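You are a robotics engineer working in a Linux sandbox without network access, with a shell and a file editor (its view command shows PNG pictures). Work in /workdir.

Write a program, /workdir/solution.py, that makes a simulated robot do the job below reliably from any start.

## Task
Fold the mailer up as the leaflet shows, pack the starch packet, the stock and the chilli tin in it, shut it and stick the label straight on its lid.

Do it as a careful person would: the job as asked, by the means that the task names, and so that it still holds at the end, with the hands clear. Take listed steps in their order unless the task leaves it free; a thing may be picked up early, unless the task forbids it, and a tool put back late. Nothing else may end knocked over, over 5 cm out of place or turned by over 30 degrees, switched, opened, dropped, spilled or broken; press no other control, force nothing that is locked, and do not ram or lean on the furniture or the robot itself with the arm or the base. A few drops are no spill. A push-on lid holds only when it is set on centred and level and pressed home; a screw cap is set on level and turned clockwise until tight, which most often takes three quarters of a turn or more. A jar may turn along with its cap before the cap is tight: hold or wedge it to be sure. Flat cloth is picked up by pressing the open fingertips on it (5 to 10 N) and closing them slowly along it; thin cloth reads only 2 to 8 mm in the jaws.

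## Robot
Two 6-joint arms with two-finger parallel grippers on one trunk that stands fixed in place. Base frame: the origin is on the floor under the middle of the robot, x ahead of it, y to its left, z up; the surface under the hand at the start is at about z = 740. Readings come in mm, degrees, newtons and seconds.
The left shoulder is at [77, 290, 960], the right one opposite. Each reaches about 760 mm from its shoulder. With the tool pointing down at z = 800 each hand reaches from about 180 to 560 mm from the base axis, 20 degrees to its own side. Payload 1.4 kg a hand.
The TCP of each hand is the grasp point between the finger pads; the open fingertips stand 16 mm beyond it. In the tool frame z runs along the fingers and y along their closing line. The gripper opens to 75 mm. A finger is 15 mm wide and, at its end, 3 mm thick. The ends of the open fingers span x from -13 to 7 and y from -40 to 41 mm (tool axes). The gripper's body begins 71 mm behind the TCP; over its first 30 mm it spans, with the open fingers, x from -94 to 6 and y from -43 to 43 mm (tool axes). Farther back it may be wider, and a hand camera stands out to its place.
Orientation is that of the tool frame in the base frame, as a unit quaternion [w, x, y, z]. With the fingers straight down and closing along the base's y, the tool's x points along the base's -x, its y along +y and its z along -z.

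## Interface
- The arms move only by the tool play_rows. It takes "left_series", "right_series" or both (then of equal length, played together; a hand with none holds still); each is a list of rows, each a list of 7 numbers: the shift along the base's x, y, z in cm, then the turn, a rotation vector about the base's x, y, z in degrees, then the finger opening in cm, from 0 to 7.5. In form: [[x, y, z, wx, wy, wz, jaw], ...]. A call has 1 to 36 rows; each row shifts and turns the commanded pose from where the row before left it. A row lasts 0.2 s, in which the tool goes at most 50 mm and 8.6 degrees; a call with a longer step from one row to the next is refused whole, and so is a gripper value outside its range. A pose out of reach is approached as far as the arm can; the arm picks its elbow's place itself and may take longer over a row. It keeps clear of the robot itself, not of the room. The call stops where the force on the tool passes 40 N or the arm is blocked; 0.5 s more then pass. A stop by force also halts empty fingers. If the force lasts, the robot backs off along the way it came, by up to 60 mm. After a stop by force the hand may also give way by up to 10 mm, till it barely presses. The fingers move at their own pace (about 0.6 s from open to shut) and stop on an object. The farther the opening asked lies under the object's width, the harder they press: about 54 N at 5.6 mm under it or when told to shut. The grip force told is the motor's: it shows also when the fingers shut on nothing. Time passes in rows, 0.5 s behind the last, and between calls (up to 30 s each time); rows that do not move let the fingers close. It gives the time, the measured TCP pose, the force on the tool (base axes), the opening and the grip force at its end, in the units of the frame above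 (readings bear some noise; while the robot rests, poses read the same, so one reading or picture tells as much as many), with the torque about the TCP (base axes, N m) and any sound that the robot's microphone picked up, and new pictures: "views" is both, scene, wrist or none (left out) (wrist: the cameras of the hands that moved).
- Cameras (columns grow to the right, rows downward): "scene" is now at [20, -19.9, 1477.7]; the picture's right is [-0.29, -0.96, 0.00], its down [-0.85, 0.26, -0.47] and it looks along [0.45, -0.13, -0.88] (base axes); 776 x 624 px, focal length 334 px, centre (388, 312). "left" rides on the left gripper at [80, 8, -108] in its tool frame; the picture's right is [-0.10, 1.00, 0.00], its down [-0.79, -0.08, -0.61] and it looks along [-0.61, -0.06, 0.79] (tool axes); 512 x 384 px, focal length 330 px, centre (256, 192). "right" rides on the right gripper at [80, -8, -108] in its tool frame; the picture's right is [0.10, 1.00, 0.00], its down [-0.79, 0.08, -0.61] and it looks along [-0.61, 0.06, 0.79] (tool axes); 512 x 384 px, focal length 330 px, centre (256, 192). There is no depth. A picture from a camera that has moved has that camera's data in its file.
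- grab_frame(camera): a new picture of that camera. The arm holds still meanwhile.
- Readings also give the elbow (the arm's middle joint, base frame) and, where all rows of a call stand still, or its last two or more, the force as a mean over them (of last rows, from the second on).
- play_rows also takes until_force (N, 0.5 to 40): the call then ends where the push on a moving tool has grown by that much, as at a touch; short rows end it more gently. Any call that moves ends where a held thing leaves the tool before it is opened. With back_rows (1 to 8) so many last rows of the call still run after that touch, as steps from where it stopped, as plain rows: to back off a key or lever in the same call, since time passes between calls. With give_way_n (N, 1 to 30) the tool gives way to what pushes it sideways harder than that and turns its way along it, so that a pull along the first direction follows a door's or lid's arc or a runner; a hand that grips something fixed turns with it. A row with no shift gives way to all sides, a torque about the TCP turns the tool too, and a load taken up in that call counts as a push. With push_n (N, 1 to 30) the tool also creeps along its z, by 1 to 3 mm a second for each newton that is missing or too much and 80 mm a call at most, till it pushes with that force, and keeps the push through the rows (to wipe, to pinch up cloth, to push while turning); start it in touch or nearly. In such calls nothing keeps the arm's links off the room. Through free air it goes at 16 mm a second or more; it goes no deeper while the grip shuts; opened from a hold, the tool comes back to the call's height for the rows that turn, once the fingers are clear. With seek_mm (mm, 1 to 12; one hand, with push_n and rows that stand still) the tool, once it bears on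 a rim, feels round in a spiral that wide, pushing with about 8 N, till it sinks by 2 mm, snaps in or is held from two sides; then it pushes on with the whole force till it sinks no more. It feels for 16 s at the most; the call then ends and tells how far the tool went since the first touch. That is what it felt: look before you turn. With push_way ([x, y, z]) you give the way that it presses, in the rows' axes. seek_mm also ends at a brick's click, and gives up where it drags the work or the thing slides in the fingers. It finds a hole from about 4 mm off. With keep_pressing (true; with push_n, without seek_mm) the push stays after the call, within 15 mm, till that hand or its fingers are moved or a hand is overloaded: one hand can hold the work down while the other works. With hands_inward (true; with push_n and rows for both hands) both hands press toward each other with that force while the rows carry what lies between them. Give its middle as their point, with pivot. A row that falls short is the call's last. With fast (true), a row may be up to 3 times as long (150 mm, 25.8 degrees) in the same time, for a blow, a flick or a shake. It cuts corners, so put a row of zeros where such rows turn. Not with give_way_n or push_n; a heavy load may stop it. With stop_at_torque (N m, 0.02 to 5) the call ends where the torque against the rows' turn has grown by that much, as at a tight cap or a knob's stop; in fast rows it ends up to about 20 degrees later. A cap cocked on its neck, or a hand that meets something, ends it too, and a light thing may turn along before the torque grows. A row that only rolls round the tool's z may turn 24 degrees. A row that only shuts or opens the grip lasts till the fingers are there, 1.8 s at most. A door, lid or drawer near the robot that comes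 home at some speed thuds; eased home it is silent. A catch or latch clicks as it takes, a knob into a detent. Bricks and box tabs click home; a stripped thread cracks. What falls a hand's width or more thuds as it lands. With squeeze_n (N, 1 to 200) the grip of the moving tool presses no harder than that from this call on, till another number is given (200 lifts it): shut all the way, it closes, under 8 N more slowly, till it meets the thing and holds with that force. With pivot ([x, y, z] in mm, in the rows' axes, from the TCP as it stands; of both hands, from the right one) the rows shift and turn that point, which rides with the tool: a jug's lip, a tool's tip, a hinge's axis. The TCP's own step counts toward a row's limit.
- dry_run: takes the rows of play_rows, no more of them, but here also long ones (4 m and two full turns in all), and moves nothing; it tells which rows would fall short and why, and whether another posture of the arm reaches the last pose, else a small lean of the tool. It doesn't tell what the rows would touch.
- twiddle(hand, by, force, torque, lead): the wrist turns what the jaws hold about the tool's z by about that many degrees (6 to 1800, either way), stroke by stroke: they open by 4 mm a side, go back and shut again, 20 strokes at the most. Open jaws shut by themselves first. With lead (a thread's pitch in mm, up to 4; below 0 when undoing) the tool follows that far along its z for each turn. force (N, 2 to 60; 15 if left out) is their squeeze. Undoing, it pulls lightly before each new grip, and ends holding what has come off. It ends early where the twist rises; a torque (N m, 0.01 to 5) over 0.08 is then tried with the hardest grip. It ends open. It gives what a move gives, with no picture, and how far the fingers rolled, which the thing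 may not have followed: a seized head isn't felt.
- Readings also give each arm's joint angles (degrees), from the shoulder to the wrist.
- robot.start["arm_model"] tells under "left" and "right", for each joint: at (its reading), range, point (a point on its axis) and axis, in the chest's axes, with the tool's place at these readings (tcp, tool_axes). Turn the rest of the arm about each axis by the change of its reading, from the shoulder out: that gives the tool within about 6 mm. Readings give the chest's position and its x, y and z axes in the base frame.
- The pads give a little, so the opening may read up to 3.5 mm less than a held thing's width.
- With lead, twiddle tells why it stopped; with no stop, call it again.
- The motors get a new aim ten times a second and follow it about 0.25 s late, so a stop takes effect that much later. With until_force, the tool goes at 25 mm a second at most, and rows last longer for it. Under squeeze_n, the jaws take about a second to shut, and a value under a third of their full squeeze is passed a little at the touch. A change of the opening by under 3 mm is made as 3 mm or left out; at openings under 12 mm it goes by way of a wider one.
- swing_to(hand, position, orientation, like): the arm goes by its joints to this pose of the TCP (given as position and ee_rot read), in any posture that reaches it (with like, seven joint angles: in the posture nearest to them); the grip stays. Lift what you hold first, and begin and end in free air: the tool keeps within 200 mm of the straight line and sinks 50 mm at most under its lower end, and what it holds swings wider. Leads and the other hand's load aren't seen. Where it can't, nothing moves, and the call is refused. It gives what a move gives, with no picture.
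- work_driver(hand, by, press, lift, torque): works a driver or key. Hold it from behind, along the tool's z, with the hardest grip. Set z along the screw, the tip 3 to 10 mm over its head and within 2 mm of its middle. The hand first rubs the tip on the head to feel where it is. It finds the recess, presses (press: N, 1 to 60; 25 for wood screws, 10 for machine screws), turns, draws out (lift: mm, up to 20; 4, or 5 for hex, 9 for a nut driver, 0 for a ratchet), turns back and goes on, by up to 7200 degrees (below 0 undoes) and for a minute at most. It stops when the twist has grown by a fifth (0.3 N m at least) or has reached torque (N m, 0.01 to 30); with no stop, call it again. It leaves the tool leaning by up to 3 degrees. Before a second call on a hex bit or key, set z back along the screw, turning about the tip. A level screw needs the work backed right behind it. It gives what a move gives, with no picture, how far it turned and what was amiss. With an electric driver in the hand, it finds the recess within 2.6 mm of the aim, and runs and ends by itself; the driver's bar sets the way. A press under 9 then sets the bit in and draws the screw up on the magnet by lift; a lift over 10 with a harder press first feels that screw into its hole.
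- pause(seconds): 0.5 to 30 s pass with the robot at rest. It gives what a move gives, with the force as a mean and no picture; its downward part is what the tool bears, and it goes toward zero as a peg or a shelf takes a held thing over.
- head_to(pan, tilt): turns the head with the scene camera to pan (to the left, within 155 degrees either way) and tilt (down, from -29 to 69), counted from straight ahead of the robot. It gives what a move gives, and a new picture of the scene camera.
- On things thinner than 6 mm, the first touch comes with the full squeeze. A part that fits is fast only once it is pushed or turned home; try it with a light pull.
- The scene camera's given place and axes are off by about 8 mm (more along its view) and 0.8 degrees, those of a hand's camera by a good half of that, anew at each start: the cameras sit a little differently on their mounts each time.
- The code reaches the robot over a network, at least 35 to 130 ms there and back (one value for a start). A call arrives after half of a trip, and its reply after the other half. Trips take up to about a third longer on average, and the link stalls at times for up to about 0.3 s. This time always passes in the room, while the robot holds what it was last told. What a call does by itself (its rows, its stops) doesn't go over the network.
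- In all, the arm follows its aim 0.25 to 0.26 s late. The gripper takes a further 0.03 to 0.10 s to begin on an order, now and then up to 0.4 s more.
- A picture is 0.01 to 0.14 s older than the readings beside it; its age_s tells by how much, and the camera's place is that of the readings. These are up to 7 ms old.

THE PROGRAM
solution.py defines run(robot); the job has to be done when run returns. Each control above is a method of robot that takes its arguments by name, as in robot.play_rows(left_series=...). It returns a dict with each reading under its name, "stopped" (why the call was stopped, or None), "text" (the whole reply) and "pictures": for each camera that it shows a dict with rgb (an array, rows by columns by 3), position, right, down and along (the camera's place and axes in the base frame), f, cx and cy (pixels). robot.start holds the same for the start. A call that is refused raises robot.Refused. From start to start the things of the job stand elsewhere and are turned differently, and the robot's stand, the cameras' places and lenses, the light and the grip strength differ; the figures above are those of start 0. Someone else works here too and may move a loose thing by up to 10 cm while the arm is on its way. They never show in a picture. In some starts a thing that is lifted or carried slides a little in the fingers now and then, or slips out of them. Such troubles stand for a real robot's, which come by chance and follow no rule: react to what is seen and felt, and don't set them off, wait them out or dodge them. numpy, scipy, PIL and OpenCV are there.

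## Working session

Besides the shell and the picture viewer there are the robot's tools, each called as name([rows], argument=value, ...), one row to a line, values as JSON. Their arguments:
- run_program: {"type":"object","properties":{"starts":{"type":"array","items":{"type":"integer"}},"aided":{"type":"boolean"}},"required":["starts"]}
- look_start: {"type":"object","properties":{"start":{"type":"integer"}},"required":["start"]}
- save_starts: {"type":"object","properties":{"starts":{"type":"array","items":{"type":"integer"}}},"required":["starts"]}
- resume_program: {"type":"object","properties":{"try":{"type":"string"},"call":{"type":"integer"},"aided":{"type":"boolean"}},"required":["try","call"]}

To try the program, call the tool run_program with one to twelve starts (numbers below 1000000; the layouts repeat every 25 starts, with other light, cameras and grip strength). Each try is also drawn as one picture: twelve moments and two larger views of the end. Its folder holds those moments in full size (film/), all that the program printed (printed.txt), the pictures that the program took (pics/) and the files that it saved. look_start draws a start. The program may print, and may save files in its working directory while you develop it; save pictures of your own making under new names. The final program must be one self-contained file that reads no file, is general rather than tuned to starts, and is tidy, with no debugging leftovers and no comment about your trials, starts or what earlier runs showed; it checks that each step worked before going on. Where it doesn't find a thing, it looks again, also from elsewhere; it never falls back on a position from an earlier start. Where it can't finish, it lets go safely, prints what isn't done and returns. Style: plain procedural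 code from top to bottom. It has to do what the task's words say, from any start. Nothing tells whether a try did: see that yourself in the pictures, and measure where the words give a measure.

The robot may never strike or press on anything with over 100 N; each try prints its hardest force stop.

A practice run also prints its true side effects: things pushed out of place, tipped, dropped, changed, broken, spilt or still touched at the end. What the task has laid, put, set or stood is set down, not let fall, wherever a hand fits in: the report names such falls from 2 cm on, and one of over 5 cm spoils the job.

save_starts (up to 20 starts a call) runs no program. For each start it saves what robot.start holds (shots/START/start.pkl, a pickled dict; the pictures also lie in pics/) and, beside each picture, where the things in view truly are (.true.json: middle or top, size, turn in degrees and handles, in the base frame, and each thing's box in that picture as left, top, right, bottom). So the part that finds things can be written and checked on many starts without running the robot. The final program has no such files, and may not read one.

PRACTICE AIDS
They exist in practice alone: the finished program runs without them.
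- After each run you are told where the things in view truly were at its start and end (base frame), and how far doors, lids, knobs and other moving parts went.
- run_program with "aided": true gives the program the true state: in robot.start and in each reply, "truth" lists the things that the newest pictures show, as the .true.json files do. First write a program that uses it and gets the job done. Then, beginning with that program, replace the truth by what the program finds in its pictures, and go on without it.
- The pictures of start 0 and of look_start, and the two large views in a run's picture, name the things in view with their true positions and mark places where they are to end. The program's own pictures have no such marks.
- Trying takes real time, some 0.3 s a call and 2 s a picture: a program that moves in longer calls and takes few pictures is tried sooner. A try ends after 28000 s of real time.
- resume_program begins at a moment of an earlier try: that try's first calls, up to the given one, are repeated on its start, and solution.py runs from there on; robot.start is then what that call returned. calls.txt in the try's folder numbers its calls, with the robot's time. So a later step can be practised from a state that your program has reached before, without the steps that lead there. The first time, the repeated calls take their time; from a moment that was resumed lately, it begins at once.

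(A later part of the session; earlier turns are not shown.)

View /workdir/pics/m.png

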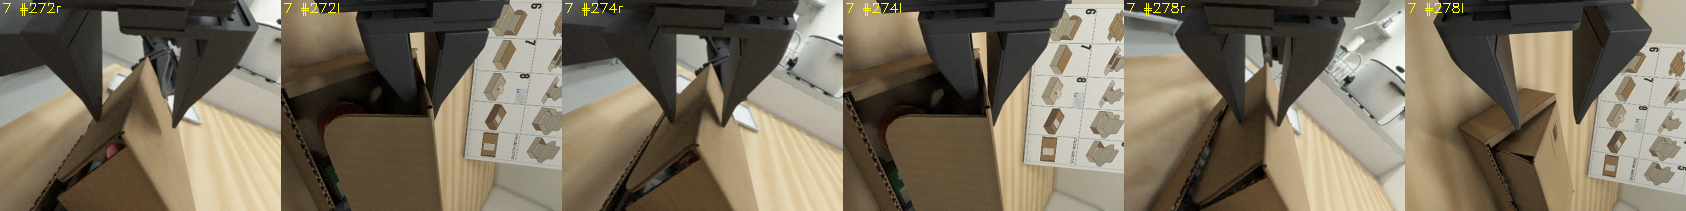

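```bash
cd /workdir && wc -l src/*.py && cat src/p1.py src/p2.py
```

```text
    5 src/build.py
   98 src/dev.py
   21 src/m.py
   30 src/off.py
  234 src/p1.py
   63 src/p2.py
  274 src/p3.py
  125 src/p4.py
  237 src/p5.py
  121 src/p6.py
  162 src/p7.py
  261 src/p8.py
   47 src/p9.py
   22 src/v.py
   15 src/ve.py
 1715 total
"""Folds the mailer, packs it, shuts it and labels it.

Lengths are in mm, angles in degrees, forces in N. The mailer's frame has its origin on the table under the middle
of the base, u toward the lid, v to the left and z up. Hand poses are written for the left hand in that frame and are
mirrored for the right one. An aim is (TCP, tool axes, jaw opening, force that the fingertips are to exert).
"""
import re

import cv2
import numpy as np
from scipy.optimize import least_squares
from scipy.spatial.transform import Rotation

LEFT, RIGHT, HEAD = 1, -1, 0
HANDS = (LEFT, RIGHT)
NAME = {LEFT: 'left', RIGHT: 'right', HEAD: 'scene'}
TABLE = 740.0
UP = np.array([0.0, 0, 1])
NO_PUSH = np.zeros(3)
S = {}


class Trouble(Exception):
    """A step did not go as planned."""


def require(condition, complaint):
    if not condition:
        raise Trouble(complaint)


# ---------------------------------------------------------------- arms

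DOWN = np.diag([-1.0, 1.0, -1.0])
MIRROR = np.diag([1.0, -1.0, 1.0])
TIP, PALM = np.array([2.0, 0, 16]), np.array([6.0, 0, -71])
LINKS = np.array([[20.1, 0, 0], [0, 0, 263.8], [-60.1, 0, 244.9], [0, 0, 73.8], [0, 0, 0], [43.9, 0, 166.3]])
LOWEST = np.array([-146.0, -86, 16, -88, 4, -118])
HIGHEST = np.array([171.0, 116, 173, 88, 176, 118])
STIFFNESS = np.array([80.0, 72, 65, 13, 13, 10])  # N m per radian
DEAD_BAND = np.array([0.18, 0.62, 0.4, 0.25, 0.3, 0.3])


def cos_sin(degrees):
    return np.cos(np.radians(degrees)), np.sin(np.radians(degrees))


def turn(vector):
    return Rotation.from_rotvec(vector, degrees=True).as_matrix()


def turn_of(R):
    return Rotation.from_matrix(R).as_rotvec(degrees=True)


def spin(axis, degrees):
    c, s = cos_sin(degrees)
    i, j = (axis + 1) % 3, (axis + 2) % 3
    R = np.eye(3)
    R[i, i], R[i, j], R[j, i], R[j, j] = c, -s, s, c
    return R


def forward(side, q):
    """TCP and tool axes at these joint angles, with a point on each joint's axis and that axis."""
    p, R, points, axes = np.array([60.0, side * 300, 959.8]), np.eye(3), [], []
    for angle, axis, sign, link in zip(q - [0, 0, 0, 0, 90, 0], (2, 1, 1, 1, 0, 2), (-side, 1, 1, 1, -side, -side), LINKS):
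        points.append(p)
        axes.append(sign * R[:, axis])
        R = R @ spin(axis, sign * angle)
        p = p + R @ link
    return p, R, np.array(points), np.array(axes)


def inverse(side, p, R):
    wrist = p - R @ LINKS[5] - [60, side * 300, 959.8]
    heading = np.degrees(np.arctan2(wrist[1], wrist[0]))
    local = spin(2, -heading) @ R
    pitch = np.degrees(np.arctan2(local[0, 2], local[2, 2])) % 360
    swing = np.degrees(np.arcsin(np.clip(local[1, 2], -1, 1)))
    rest = spin(0, swing) @ spin(1, -pitch) @ local
    roll = np.degrees(np.arctan2(rest[1, 0], rest[0, 0]))
    c, s = cos_sin(pitch)
    out, up = np.hypot(wrist[0], wrist[1]) - 20.1 - 73.8 * s, wrist[2] - 73.8 * c
    upper, lower = 263.8, np.hypot(60.1, 244.9)
    bend = np.arccos(np.clip((out ** 2 + up ** 2 - upper ** 2 - lower ** 2) / (2 * upper * lower), -1, 1))
    shoulder = np.degrees(np.arctan2(out, up) - np.arctan2(lower * np.sin(bend), upper + lower * np.cos(bend)))
    elbow = np.degrees(bend + np.arctan2(60.1, 244.9))
    return np.array([-side * heading, shoulder, elbow, pitch - shoulder - elbow, 90 + side * swing, -side * roll])


def read_pose(side):
    w, x, y, z = S['reply'][NAME[side] + '_ee_rot']
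    return np.array(S['reply'][NAME[side] + '_position'], float), Rotation.from_quat([x, y, z, w]).as_matrix()


def opening(side):
    return S['reply'][NAME[side] + '_width']


def joints_for(side, aim):
    """The joint readings at which the hand is truly at the aim."""
    return inverse(side, *aim[:2]) - S['errors'][side][:6]


def measured(side):
    return forward(side, inverse(side, *read_pose(side)) + S['errors'][side][:6])[:2]


def leeway(side, aim):
    """Degrees left to the nearest joint limit."""
    q = joints_for(side, aim)
    return min((q - LOWEST).min(), (HIGHEST - q).min())


def within_reach(side, aim, offset=TIP, margin=1):
    """The aim, leaned forward about its fingertip as far as elbow and wrist need it."""
    R, tip, axis = aim[1], aim[0] + aim[1] @ offset, mailer_frame()[1][:, 1]
    for _ in range(30):
        q = joints_for(side, (tip - R @ offset, R))
        excess = max(LOWEST[2] + 3 * margin - q[2], q[3] + margin - HIGHEST[3])
        if excess <= 0:
            break
        R = turn(-min(2, 0.3 + excess / 3) * axis) @ R
    return tip - R @ offset, R, *aim[2:]


def tip_error(side):
    (p, R), aim = measured(side), S['aim'][side]
    return p + R @ TIP - aim[0] - aim[1] @ TIP


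def rebase(side, jaw):
    S['command'][side] = read_pose(side)
    S['aim'][side] = (*measured(side), jaw, NO_PUSH)
    S['lead'][side] = np.zeros(6)


def trim(side):
    """In free air, takes what the hand lacks of its aim into the next command."""
    (p, R), wanted, command = read_pose(side), forward(side, np.clip(joints_for(side, S['aim'][side]), LOWEST, HIGHEST)), S['command'][side]
    S['command'][side] = command[0] + p - wanted[0], R @ wanted[1].T @ command[1]


def between(start, aims, speed):
    dense = []
    for aim in aims:
        (p, R, jaw, push), rotation = start, turn_of(aim[1] @ start[1].T)
        count = np.ceil(max(np.linalg.norm(aim[0] - p) / speed, np.linalg.norm(rotation) / min(7.0, 1 + speed / 2),
                            np.linalg.norm(aim[3] - push) / max(2.0, speed / 5), 1e-3))
        for share in np.arange(1, count + 1) / count:
            dense.append((p + share * (aim[0] - p), turn(share * rotation) @ R, jaw + share * (aim[2] - jaw), push + share * (aim[3] - push)))
        start = aim
    return dense


def row_to(side, aim, contact):
    """The next row; it leads the soft joints by their dead band and by what the push bends them."""
    aim = within_reach(side, aim)
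    q = joints_for(side, aim)
    S['lead'][side] = np.clip(S['lead'][side] + 2 * (q - joints_for(side, S['aim'][side])), -DEAD_BAND, DEAD_BAND)
    p, R, points, axes = forward(side, q)
    torque = np.cross(axes, (p + R @ contact - points) / 1000) @ aim[3]
    p, R = forward(side, np.clip(q + S['lead'][side] + np.degrees(torque / STIFFNESS), LOWEST, HIGHEST))[:2]
    shift, rotation = p - S['command'][side][0], turn_of(R @ S['command'][side][1].T)
    shift, rotation = shift / max(1, np.linalg.norm(shift) / 49), rotation / max(1, np.linalg.norm(rotation) / 8.5)
    S['command'][side] = S['command'][side][0] + shift, turn(rotation) @ S['command'][side][1]
    S['aim'][side] = aim
    return [*map(float, shift / 10), *map(float, rotation), float(np.clip(aim[2] / 10, 0, 7.5))]


def move(paths, speed=35, rest=0, free=False, views='none', contact=TIP, **options):
    """Moves the hands through their lists of aims at so many mm a row. free: they end in free air."""
    dense = {side: between(S['aim'][side], aims, speed) for side, aims in paths.items()}
    done, count = 0, max(map(len, dense.values())) + rest
    while done < count:
        batch = range(done, min(count, done + 36))
        rows = {NAME[side] + '_series': [row_to(side, aims[min(i, len(aims) - 1)], contact) for i in batch] for side, aims in dense.items()}
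        reply = S['reply'] = S['robot'].play_rows(**rows, **options, views=views if batch.stop == count else 'none')
        S['clicks'] += str(reply.get('heard')).count('click')
        done, stopped = batch.stop, reply['stopped'] or ''
        if 'left the tool' in stopped:  # card also jumps in the jaws; the callers check what they hold
            done = batch.start + int(re.search(r'\d+', stopped).group())
            count = max(count, done + 2)
            for side in HANDS:
                S['command'][side] = read_pose(side)
                dense.setdefault(side, [S['aim'][side]])
        elif stopped or any('out of reach' in key for key in reply):
            for side in HANDS if stopped else paths:
                rebase(side, 0 if S['aim'][side][2] == 0 and reply[NAME[side] + '_finger_force'] > 5 else opening(side))
            raise Trouble(stopped or 'a pose is out of reach')
    for side in paths if free else ():
        trim(side)


def tool(yaw=0, lean=0, toward=0):
    """Fingers down, turned by yaw, their tips then leaning out toward a heading."""
    return spin(2, toward) @ spin(1, -lean) @ spin(2, yaw - toward) @ DOWN


def mailer_frame():
    return np.array([*S['mailer'][:2], TABLE]), spin(2, S['mailer'][5])


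def pose(side, point, R, jaw, finger=0, push=NO_PUSH, frame=None):
    """The aim that puts a fingertip (finger 1 or -1; 0: midway) at the point."""
    origin, axes = frame or mailer_frame()
    flip = MIRROR if side == RIGHT else np.eye(3)
    R, tip, offset = axes @ flip @ R @ flip, origin + axes @ flip @ point, TIP + [0, side * finger * jaw / 2, 0]
    return within_reach(side, (tip - R @ offset, R, jaw, axes @ flip @ push), offset, 4)


def pressing(aim, force):
    return (*aim[:3], -force * UP)


def backed(aim, distance, jaw=None):
    return aim[0] - distance * aim[1][:, 2], aim[1], aim[2] if jaw is None else jaw, NO_PUSH


def raised(aim, height):
    return aim[0] + height * UP, aim[1], aim[2], NO_PUSH


def swung(aim, point, vector, force=0):
    """The aim turned about a point; point and rotation vector are in the mailer's frame."""
    origin, axes = mailer_frame()
    centre, R = origin + axes @ point, turn(axes @ vector)
    return centre + R @ (aim[0] - centre), R @ aim[1], aim[2], -force * UP


def rise(side, height=130):
    aim = S['aim'][side]
    return [raised(aim, 0), raised(aim, max(0, TABLE + height - aim[0][2]))]


# ---------------------------------------------------------------- the mailer's panels

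# name, parent, outline of the left half on the flat blank (u toward the lid, v to the left); the first point lies on the crease
MIDDLE = [('base', None, [(-61.5, 113), (61.5, 113)]),
          ('front', 'base', [(-61.5, 110), (-134, 110)]),
          ('back', 'base', [(61.5, 110), (134.5, 110)]),
          ('lid', 'back', [(134.5, 102), (254.5, 102)]),
          ('tuck', 'lid', [(254.5, 98), (300, 98), (314, 91), (320.5, 75)])]
SIDES = [('front ear', 'front', [(-63.5, 110), (-63.5, 167.5), (-115, 167.5), (-126, 152), (-130, 134), (-130, 110)]),
         ('back ear', 'back', [(63.5, 110), (63.5, 167.5), (115, 167.5), (126, 152), (130, 134), (130, 110)]),
         ('outer', 'base', [(-61.5, 113), (-61.5, 186), (61.5, 186), (61.5, 113)]),
         ('top', 'outer', [(-58, 186), (-58, 193), (58, 193), (58, 186)]),
         ('inner', 'top', [(-58, 193), (-55.5, 262.5), (55.5, 262.5), (58, 193)]),
         ('wing', 'lid', [(136, 102), (139.5, 120), (150, 136), (167, 153), (186, 166.5), (224, 166.5), (246, 102)])]


def build_model():
    keys, parents, pivots, axes, outlines = [], [], [], [], []
    for name, parent, half in MIDDLE:
        keys.append(name)
        parents.append(parent)
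        pivots.append([half[0][0], 0, 0])
        axes.append([0, -np.sign(half[0][0]), 0])
        outlines.append(np.array(half + [(u, -v) for u, v in half[::-1]]))
    for side in HANDS:
        for name, parent, outline in SIDES:
            keys.append((name, side))
            parents.append(parent if parent in keys else (parent, side))
            pivots.append([0, side * outline[0][1], 0])
            axes.append([side, 0, 0])
            outlines.append(np.array(outline) * [1, side])
    parents = [-1] + [keys.index(parent) for parent in parents[1:]]
    chart = np.full((700, 700), -1, np.int16)
    carries = np.eye(len(keys), dtype=bool)
    for k, outline in enumerate(outlines):
        cv2.fillPoly(chart, [np.round(outline[:, ::-1] + 350).astype(np.int32)], k)
        carries[k] |= carries[max(parents[k], 0)]
    edges = []
    for k, outline in enumerate(outlines):
        for a, b in zip(outline, np.roll(outline, -1, 0)):
            length = np.linalg.norm(b - a)
            along, count = (b - a) / length, int(length / 9)
            out = np.array([along[1], -along[0]]) * np.sign((a - outline.mean(0)) @ [along[1], -along[0]])
            for share in (np.arange(count) + 0.5) / max(count, 1):
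                point = a + share * (b - a)
                beyond = chart[tuple(np.round(point + 1.4 * out + 350).astype(int))]
                edges.append([*point, 0, *along, 0, *out, 0, k, beyond < 0 or (beyond != parents[k] and parents[beyond] != k)])
    edges = np.array(edges, float)
    return dict(keys=keys, parents=parents, pivots=np.array(pivots, float), axes=np.array(axes, float), chart=chart, carries=carries, outlines=outlines,
                points=edges[:, :3], along=edges[:, 3:6], out=edges[:, 6:9], panel=edges[:, 9].astype(int), cut=edges[:, 10] > 0)


M = build_model()


def panel_frames(origin, axes, angles):
    turns, shifts = [axes], [origin + 1.5 * axes[:, 2]]
    for parent, pivot, R in zip(M['parents'][1:], M['pivots'][1:], turn(M['axes'][1:] * angles[1:, None])):
        turns.append(turns[parent] @ R)
        shifts.append(shifts[parent] + turns[parent] @ pivot - turns[-1] @ pivot)
    return np.array(turns), np.array(shifts)
```

```bash
cd /workdir && cat src/p3.py src/p4.py
```

```text
# ---------------------------------------------------------------- pictures

def tones(rgb):
    """Logarithm of the red, and of red over blue."""
    logs = cv2.log(rgb.astype(np.float32) + 8)
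    return logs[..., 0], logs[..., 0] - logs[..., 2]


def foreign_mask(rgb, warm):
    """Where the picture shows neither card nor wood."""
    red, warmth = tones(rgb)
    needed = warm - np.interp(red, [4.0, 4.8], [0.07, 0.2])
    return cv2.morphologyEx((cv2.blur(warmth, (3, 3)) < needed).astype(np.uint8), cv2.MORPH_OPEN, np.ones((3, 3), np.uint8))


def edge_maps(rgb):
    """Strength (0 to 1) of steps and grooves in eight directions, in a mix of colours that hides the wood's grain."""
    red, warmth = tones(rgb)
    plain = cv2.GaussianBlur(red + 0.6 * warmth, (0, 0), 0.9)
    gx, gy = (cv2.Sobel(plain, -1, 1 - i, i, scale=1 / 8) for i in (0, 1))
    gxx, gxy, gyy = (cv2.Sobel(plain, -1, 2 - i, i, scale=1 / 4) for i in (0, 1, 2))
    maps = []
    y, x = np.mgrid[-3:4, -3:4]
    for c, s in zip(*map(np.ndarray.tolist, cos_sin(np.arange(8) * 22.5))):
        line = np.maximum(0, 1 - np.abs(c * x + s * y)) * (np.hypot(x, y) < 3.7)
        line = (line / line.sum()).astype(np.float32)
        step, groove = (cv2.filter2D(g, -1, line) for g in (c * gx + s * gy, c * c * gxx + 2 * c * s * gxy + s * s * gyy))
        maps.append(step * step + 2 * np.maximum(groove, 0) ** 2)
    strongest = np.max(maps, 0)
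    return maps / (cv2.dilate(strongest, np.ones((5, 5), np.uint8)) + 2 * cv2.blur(np.minimum(strongest, 4e-4), (15, 15)) + 1e-4)


def project(view, points):
    local = (points - view['position']) @ view['axes']
    return view['centre'] + view['f'] * local[..., :2] / np.maximum(local[..., 2:], 1)


def true_camera(view, errors):
    """Position and axes of a view's camera, given the errors of its arm's joints (6) and of its mount (6)."""
    position, axes = view['told']
    if view['camera'] == HEAD:
        return position + errors[6:9], turn(errors[9:]) @ axes
    (p0, R0), (p1, R1) = (forward(view['camera'], view['joints'] + offsets)[:2] for offsets in (0, errors[:6]))
    return p1 + R1 @ (R0.T @ (position - p0) + errors[6:9]), R1 @ turn(errors[9:]) @ R0.T @ axes


def plain_view(camera):
    picture = S['reply']['pictures'][NAME[camera]]
    view = dict(camera=camera, rgb=picture['rgb'], f=picture['f'], centre=np.array([picture['cx'], picture['cy']]) - 0.5,
                told=(np.array(picture['position'], float), np.array([picture['right'], picture['down'], picture['along']], float).T),
                joints=camera and inverse(camera, *read_pose(camera)))
    view['position'], view['axes'] = true_camera(view, S['errors'][camera])
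    view['pivot'] = view['position'] if camera == HEAD else measured(camera)[0]
    return view


def edge_view(view):
    """The view, halved or cut to the table's middle, with its edge maps."""
    if view['camera'] == HEAD:
        corner = np.clip(project(view, np.array([450.0, 0, TABLE])) - [190, 160], 0, None).astype(int)
        view = dict(view, rgb=view['rgb'][corner[1]:corner[1] + 300, corner[0]:corner[0] + 380], centre=view['centre'] - corner)
    else:
        view = dict(view, rgb=cv2.resize(view['rgb'], None, fx=0.5, fy=0.5, interpolation=cv2.INTER_AREA), f=view['f'] / 2, centre=view['centre'] / 2 - 0.25)
    foreign = cv2.dilate(foreign_mask(view['rgb'], S['warm'][view['camera']]), np.ones((5, 5), np.uint8)) > 0
    foreign[[0, -1]] = foreign[:, [0, -1]] = True
    sharp = edge_maps(view['rgb']) * ~foreign
    broad = np.array([cv2.GaussianBlur(cv2.dilate(m, np.ones((3, 3), np.uint8)), (0, 0), 1.5) for m in sharp])
    return dict(view, sharp=sharp, fine=(sharp - 0.25) * ~foreign, broad=(broad - 0.25) * ~foreign)


def fresh_views():
    return [plain_view(camera) for camera, name in NAME.items() if name in S['reply']['pictures']]


def lookup(maps, bins, pixels):
    cells = np.clip(pixels + 0.5, 0, np.array(maps.shape[:0:-1], pixels.dtype) - 1).astype(np.int32)
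    return maps[bins, cells[..., 1], cells[..., 0]]


# ---------------------------------------------------------------- fitting the panels to pictures
# A fit's vector x holds the mailer's place and turn (6), each panel's crease angle, and a nudge (6) for each view.

HINGES, VIEWS = 6, 6 + len(M['keys'])


def mailer_axes(x):
    return spin(2, x[5]) @ spin(1, x[4]) @ spin(0, x[3])


def nudged(view, twist):
    R, pivot = turn(twist[3:]), view['pivot'] + twist[:3]
    return dict(view, position=pivot + R @ (view['position'] - view['pivot']), axes=R @ view['axes'], pivot=pivot)


def seen_edges(view, frames):
    """Points on the panels' edges that no other panel hides, with their pixels and directions."""
    turns, shifts = frames
    k = M['panel']

    def placed(flat):
        return np.einsum('nij,nj->ni', turns[k], flat)

    eyes = np.einsum('kji,kj->ki', turns, view['position'] - shifts)
    inset = np.einsum('kji,nkj->nki', turns, (placed(M['points'] - 3 * M['out']) + shifts[k])[:, None] - shifts, optimize=True)
    behind = inset[..., 2] * np.sign(eyes[:, 2]) < -0.5
    share = eyes[:, 2] / np.where(behind, eyes[:, 2] - inset[..., 2], 1)
    cells = np.clip(eyes[:, :2] + share[..., None] * (inset - eyes)[..., :2] + 350.5, 0, 699).astype(int)
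    hidden = (behind & (M['chart'][cells[..., 0], cells[..., 1]] == np.arange(len(turns)))).any(1)
    rim = M['cut'] & (((eyes[k] - M['points']) * M['out']).sum(1) > 0)
    points = placed(M['points'] + np.outer(np.where(rim, 0, 1.5 * np.sign(eyes[k, 2])), UP)) + shifts[k]
    pixels = project(view, points)
    along = project(view, points + placed(M['along'])) - pixels
    length = np.linalg.norm(along, axis=1) + 1e-6
    normals = along[:, ::-1] * [1, -1] / length[:, None]
    edges = dict(points=points, pixels=pixels, normals=normals, panel=k, weight=np.minimum(length * 9, 8) / 4,
                 bins=np.round(np.arctan2(normals[:, 1], normals[:, 0]) * 8 / np.pi).astype(int) % 8)
    inside = ((pixels > -25) & (pixels < np.add(view['rgb'].shape[1::-1], 25))).all(1)
    keep = ~hidden & inside & ((points - view['position']) @ view['axes'][:, 2] > 40)
    return {key: value[keep] for key, value in edges.items()}


def model_edges(views, x, slopes=False):
    """The visible edge points in each view; slopes: with the change of their pixels per unit of each entry of x."""
    frames = turns, shifts = panel_frames(x[:3], mailer_axes(x), x[HINGES:VIEWS])
    hinge_axes, hinge_points = np.einsum('kij,kj->ki', turns, M['axes']), np.einsum('kij,kj->ki', turns, M['pivots']) + shifts
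    found = []
    for i, view in enumerate(views):
        own = slice(VIEWS + 6 * i, VIEWS + 6 * i + 6)
        view = nudged(view, x[own])
        edges = seen_edges(view, frames)
        found.append(edges)
        if slopes:
            points = edges['points'][:, None]
            motion = np.zeros((len(points), len(x), 3))
            motion[:, :3] = np.eye(3)
            motion[:, 3:6] = np.radians(np.cross([turns[0][:, 0], spin(2, x[5])[:, 1], UP], points - x[:3]))
            motion[:, HINGES:VIEWS] = np.radians(np.cross(hinge_axes, points - hinge_points)) * M['carries'][edges['panel'], :, None]
            motion[:, own] = -np.concatenate([motion[:, :3], np.radians(np.cross(np.eye(3), points - view['pivot']))], 1)
            local, motion = (points - view['position']) @ view['axes'], motion @ view['axes']
            edges['slopes'] = view['f'] * (motion[..., :2] - motion[..., 2:] * local[..., :2] / local[..., 2:]) / local[..., 2:]
    return found


def agreement(views, x, kind='fine'):
    """How much of the pictures' edge the model explains; edges of the model that coincide count once."""
    total = 0
    for view, edges in zip(views, model_edges(views, x)):
        pixels, normals = edges['pixels'].astype(np.float32), edges['normals'].astype(np.float32)
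        across, along = ((pixels @ ways.T).T - (pixels * ways).sum(1)[:, None] for ways in (normals, normals[:, ::-1] * np.float32([1, -1])))
        overlap = np.maximum(0, 1 - (across / 2.5) ** 2) * np.maximum(0, 1 - np.abs(along) / 6) * (normals @ normals.T) ** 2
        total += lookup(view[kind], edges['bins'], pixels) @ (edges['weight'] / np.maximum(1, overlap @ edges['weight'] / 1.5))
    return total


def supported_share(views, x):
    """The share of the model's unhidden edge that the pictures bear out."""
    values = np.concatenate([lookup(view['fine'], edges['bins'], edges['pixels']) for view, edges in zip(views, model_edges(views, x))])
    return (values > 0.05).sum() / ((values != 0).sum() + 10)


def refine(views, x, mean, spread, widths=(4, 3, 2, 1.5, 1.2, 1, 1)):
    """Draws the model's edges onto the nearest edges in the pictures. Returns x and its inverse covariance."""
    offsets = np.arange(-8, 8.1, 0.5)
    for width in widths:
        normal, pull = np.diag(spread ** -2.0), (mean - x) / spread ** 2
        for view, edges in zip(views, model_edges(views, x, True)):
            if not len(edges['bins']):
                continue
            spots = (edges['pixels'][:, None] + offsets[:, None] * edges['normals'][:, None]).astype(np.float32)
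            height, breadth = view['rgb'].shape[:2]
            rows = np.clip(spots[..., 1], 0, height - 1) + height * edges['bins'][:, None].astype(np.float32)
            profile = cv2.remap(view['sharp'].reshape(-1, breadth), spots[..., 0], rows, cv2.INTER_LINEAR) ** 2
            peak = (profile * np.exp(-offsets ** 2 / (2 * width ** 2))).argmax(1)
            profile *= np.abs(offsets - offsets[peak, None]) <= 1.5
            miss = profile @ offsets / (profile.sum(1) + 1e-9)
            weight = edges['weight'] * profile.max(1) * np.exp(-miss ** 2 / (2 * (1.3 * width) ** 2)) / max(width, 1.2) ** 2
            slopes = np.einsum('npi,ni->np', edges['slopes'], edges['normals'])
            normal += slopes.T * weight @ slopes
            pull += slopes.T @ (weight * miss)
        x = x + np.linalg.solve(normal, pull)
    return x, normal


def search(views, x, spread, count, keep):
    """The best of many random steps from x."""
    steps = (S['random'].standard_normal((count, len(x))) * spread).astype(np.float32)
    steps[0] = 0
    scores = np.zeros(count)
    for view, edges in zip(views, model_edges(views, x, True)):
        few = slice(None, None, 1 + len(edges['bins']) // 130)
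        pixels = edges['pixels'][few].astype(np.float32) + np.tensordot(steps, edges['slopes'][few].astype(np.float32), (1, 1))
        scores += lookup(view['broad'], edges['bins'][few], pixels) @ edges['weight'][few] * few.step
    return x + steps[np.argsort(-scores)[:keep]]


def best_fit(views, guesses, mean, spread):
    fits = [refine(views, search(views, guess, spread * 0.3, 500, 1)[0], mean, spread) for guess in guesses]
    return max(fits, key=lambda fit: agreement(views, fit[0]) - 0.5 * (((fit[0] - mean) / spread) ** 2).sum())


def sweep_table(views, x, reach, turns, keep):
    """The best places for the mailer within reach (x, y) of where x has it, at each of these turns."""
    shifts = np.mgrid[-reach[0]:reach[0]:6, -reach[1]:reach[1]:6, :1].reshape(3, -1).T.astype(np.float32)
    best = []
    for by in turns:
        guess = x + by * np.eye(len(x))[5]
        scores = np.zeros(len(shifts))
        for view, edges in zip(views, model_edges(views, guess)):
            few = slice(None, None, 1 + len(edges['bins']) // 110)
            scores += lookup(view['broad'], edges['bins'][few], project(view, edges['points'][few] + shifts[:, None])) @ edges['weight'][few] * few.step
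        guess[:3] += shifts[scores.argmax()]
        best.append((scores.max(), guess))
    return [guess for _, guess in sorted(best, key=lambda entry: -entry[0])[:keep]]


# ---------------------------------------------------------------- calibration on the flat blank

ARM_SPREAD = [1.2, 1.3, 1.8, 2.4, 1.6, 2.2, 4, 4, 5, 0.5, 0.5, 0.5]
ERROR_SPREAD = np.array([[0.01] * 6 + [8, 8, 10, 0.8, 0.8, 0.8], ARM_SPREAD, ARM_SPREAD])
OPEN_TIPS = np.array([[6, -39.5, 16], [6, 39.5, 16]])


def tip_pixels(view, errors):
    p, R = forward(view['camera'], view['joints'] + errors[:6])[:2]
    position, axes = true_camera(view, errors)
    return project(dict(view, position=position, axes=axes), p + OPEN_TIPS @ R.T)


def fingertips(view):
    """Pixels of the open fingertips: the top ends of the two dark shapes near where they are expected."""
    tips = []
    for column, row in np.round(tip_pixels(view, np.zeros(12))).astype(int):
        patch = cv2.resize(view['rgb'][row - 35:row + 45, column - 35:column + 35].max(2), None, fx=4, fy=4, interpolation=cv2.INTER_CUBIC)
        light, dark = np.median(patch[:60]), np.percentile(patch[-60:], 10)
        count, labels, stats, _ = cv2.connectedComponentsWithStats((patch < (light + dark) / 2).astype(np.uint8))
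        if count < 2 or light < 1.8 * dark:
            return None
        rows, columns = np.nonzero(labels == 1 + stats[1:, cv2.CC_STAT_AREA].argmax())
        tips.append([column - 35 + (columns[rows < rows.min() + 12].mean() + 0.5) / 4, row - 35 + rows.min() / 4])
    return np.array(tips)


def sight_blank(view, spread):
    """Where a camera is, reckoned from the flat blank that it sees, or None."""
    edges = edge_view(view)
    mean, spread = np.append(S['mailer'], np.zeros(6)), np.append(np.full(VIEWS, 1e-3), spread)
    x, normal = best_fit([edges], search([edges], mean, spread, 10000, 8), mean, spread)
    if supported_share([edges], x) < 0.5:
        return None
    seen, (origin, axes) = nudged(view, x[VIEWS:]), mailer_frame()
    noise = np.linalg.inv(normal[VIEWS:, VIEWS:]) / 2 + np.diag([0.7, 0.7, 0.7, 0.04, 0.04, 0.04]) * (view['camera'] != HEAD)
    return dict(view=view, axes=axes.T @ seen['axes'], pivot=axes.T @ (seen['pivot'] - origin), arm=seen['axes'].T @ (seen['pivot'] - seen['position']),
                weights=np.linalg.cholesky(np.linalg.inv(noise)).T)


def solve_errors(sights, tips):
    """Finds the joints' and mounts' errors, and the blank's place, that explain all sights and the fingertips' pixels."""
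    def misses(values):
        errors, origin, axes = values[3:].reshape(3, 12) * ERROR_SPREAD, np.array([*values[:2], TABLE]), spin(2, values[2])
        rows = [values[3:] / 3]
        for sight in sights:
            position, R = true_camera(sight['view'], errors[sight['view']['camera']])
            twist = np.append(origin + axes @ sight['pivot'] - position - R @ sight['arm'], turn_of(axes @ sight['axes'] @ R.T))
            rows.append(sight['weights'] @ twist / 3)
        for seen in tips.values():
            if seen:
                view = seen[0][0]
                rows.append((tip_pixels(view, errors[view['camera']]) - np.median([pixels for _, pixels in seen], 0)).ravel() / 4)
        return np.concatenate(rows)

    values = least_squares(misses, np.append(S['mailer'][[0, 1, 5]], S['errors'] / ERROR_SPREAD), loss='soft_l1', max_nfev=12).x
    S['mailer'][[0, 1, 5]], S['errors'] = values[:3], values[3:].reshape(3, 12) * ERROR_SPREAD


# ---------------------------------------------------------------- keeping track of the mailer

NUDGE = {HEAD: [1.5, 1.5, 2.5, 0.15, 0.15, 0.15], LEFT: [1.5, 1.5, 1.5, 0.45, 0.45, 0.45], RIGHT: [1.5, 1.5, 1.5, 0.45, 0.45, 0.45]}


def slot(panel):
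    return HINGES + M['keys'].index(panel)


def angle(panel):
    return S['mailer'][slot(panel)]


def scan_crease(views, x, mean, spread, entry):
    """x with the best angle for one crease."""
    trials = [x + (value - x[entry]) * np.eye(len(x))[entry] for value in mean[entry] + np.arange(-2.5, 2.51, 6 / spread[entry]) * spread[entry]]
    return max(trials, key=lambda trial: agreement(views, trial, 'broad') - 0.5 * ((trial[entry] - mean[entry]) / spread[entry]) ** 2)


def fit_mailer(views, start, shift, expect):
    """Fits the mailer from a place that is right to about shift; expect gives (angle, spread) for the creases that moved."""
    mean = np.r_[start[:2], TABLE, 0, 0, start[5:VIEWS], np.zeros(6 * len(views))]
    spread = np.concatenate([[shift, shift, 0.5, 0.4, 0.4, shift / 3], np.full(VIEWS - HINGES, 2.5), *[NUDGE[view['camera']] for view in views]])
    spread[HINGES] = 1e-3
    for panel, (value, width) in expect.items():
        mean[slot(panel)], spread[slot(panel)] = value, width
    x = best_fit(views, search(views, mean, np.minimum(spread, 20), 5000, 4), mean, spread)[0]
    for entry in HINGES + np.nonzero(spread[HINGES:VIEWS] > 9)[0]:
        x = scan_crease(views, x, mean, spread, entry)
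    return refine(views, x, mean, spread, (2, 1.5, 1.2, 1))[0]


def observe(*outcomes, shift=6):
    """Finds the mailer in the newest pictures, in the one of these outcomes that fits best. Returns how far it has moved."""
    views, outcomes = [edge_view(view) for view in fresh_views()], outcomes or [{}]

    def best(starts, shift):
        return max((fit_mailer(views, start, shift, expect) for start in starts for expect in outcomes), key=lambda x: agreement(views, x))

    x = best([S['mailer']], shift)
    if supported_share(views, x) < 0.58:
        centre = np.r_[S['mailer'][:6], x[HINGES:VIEWS], np.zeros(6 * len(views))]
        x = best([x] + sweep_table(views, centre, (126, 126), np.arange(-36, 37, 3), 2), 6)
        require(supported_share(views, x) > 0.45, 'the mailer is not to be seen')
    moved = np.linalg.norm(x[:2] - S['mailer'][:2])
    S['mailer'] = x[:VIEWS]
    return moved


def park(side):
    place = np.clip(place_of(S['mailer']), [340, -150, -20], [440, 150, 20])
    return pose(side, [-50, 215, 180], tool(0, 10, -90), 50, frame=frame_at(place))


def look(*outcomes, shift=6):
    """Takes the hands that do not hold the mailer up to where their cameras see it, and finds it."""
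    move({side: rise(side) + [park(side)] for side in HANDS if side not in S['holds']}, free=True, views='both')
    return observe(*outcomes, shift=shift)


def find_blank():
    """Finds the flat blank in the head's picture."""
    for tilt in (60, 52, 66):
        S['reply'] = S['robot'].head_to(pan=0, tilt=tilt)
        view = plain_view(HEAD)
        columns, rows = project(view, np.mgrid[320:600:8, -150:150:8, TABLE:TABLE + 1].reshape(3, -1).T).astype(int).T
        S['warm'][HEAD] = np.median(tones(view['rgb'])[1][rows, columns])
        views, spread = [edge_view(view)], np.r_[40, 40, 0.01, 0.01, 0.01, 8, np.full(VIEWS - HINGES, 0.01), ERROR_SPREAD[HEAD, 6:]]
        guesses = sweep_table(views, np.r_[380, 0, TABLE, np.zeros(VIEWS + 3)], (140, 270), np.arange(-80, 81, 2.5), 4)
        x = max((refine(views, guess, guess, spread)[0] for guess in guesses), key=lambda x: agreement(views, x))
        if supported_share(views, x) > 0.55:
            S['mailer'] = x[:VIEWS]
            return view
    raise Trouble('the blank is not to be seen')


def calibrate(scene):
    """Shows the flat blank to each hand's camera from several sides to learn where the hands truly are."""
    sights, tips = [sight_blank(scene, ERROR_SPREAD[HEAD, 6:])], {side: [] for side in HANDS}
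    frame = np.array([np.clip(S['mailer'][0], 360, 410), np.clip(S['mailer'][1], -110, 110), TABLE]), np.eye(3)
    stations = [([0, 140, 170], tool(0, 10)), ([-40, 130, 115], tool(80, 8, -90)), ([0, 160, 135], spin(0, -50) @ tool(0, 22)),
                ([0, 160, 130], tool(-90, 45, -90)), ([-50, 175, 105], tool(-90, 35)), ([-20, 175, 110], tool(0, 15, -60))]
    for count, (point, R) in enumerate(stations):
        move({side: [pose(side, point, R, 75, frame=frame)] for side in HANDS}, rest=1, free=True, views='wrist')
        for view in fresh_views():
            S['warm'].setdefault(view['camera'], np.percentile(tones(view['rgb'])[1], 70))
            sights.append(sight_blank(view, np.repeat([7, 2] if count else [13, 3], 3)))
            pixels = fingertips(view)
            if pixels is not None:
                tips[view['camera']].append((view, pixels))
        sights = [sight for sight in sights if sight]
        solve_errors(sights, tips)
    return all(sum(sight['view']['camera'] == side for sight in sights) >= 4 for side in HANDS)


def map_room(scene):
    """Distance to the nearest other thing for each 4 mm cell of the table; below zero inside one."""
    scene['position'], scene['axes'] = true_camera(scene, S['errors'][HEAD])
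    cells = np.moveaxis(np.mgrid[0:1000:4, -700:700:4, TABLE:TABLE + 1][..., 0], 0, -1)
    taken = cv2.remap(foreign_mask(scene['rgb'], S['warm'][HEAD]), project(scene, cells).astype(np.float32), None, cv2.INTER_NEAREST)
    taken[:76] = 0
    S['room'] = 4 * (cv2.distanceTransform(1 - taken, cv2.DIST_L2, 5) - cv2.distanceTransform(taken, cv2.DIST_L2, 5))


def roomy_place(x, y, yaws, rear=320, wide=270):
    """The place (x, y, yaw) near (x, y) where the mailer, reaching so far to the rear and the sides, is clear of other things."""
    places = np.stack(np.meshgrid(np.arange(320, 460, 5), np.arange(-200, 201, 5), yaws), -1).reshape(-1, 3)
    u, v = np.clip(M['points'][M['cut']][::3, :2], [-wide, -wide], [rear, wide]).T
    c, s = cos_sin(places[:, 2:])
    rows, columns = (places[:, :1] + c * u - s * v) / 4, (places[:, 1:2] + s * u + c * v + 700) / 4
    clear = S['room'][rows.astype(int), columns.astype(int)].min(1)
    cost = 40 * np.maximum(0, 20 - clear) ** 2 + (places[:, 0] - x) ** 2 + 0.6 * (places[:, 1] - y) ** 2 + 25 * places[:, 2] ** 2
    return places[cost.argmin()].astype(float)


def survey():
    table = np.array([0, 0, TABLE]), np.eye(3)
    move({side: rise(side, 230) + [pose(side, [290, 420, 250], tool(0, 10), 75, frame=table)] for side in HANDS}, free=True)
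    S['errors'][:] = 0
    scene = find_blank()
    require(calibrate(scene), "the hands' cameras do not find the blank")
    require(look() < 6, 'the blank has been moved')
    map_room(scene)
```

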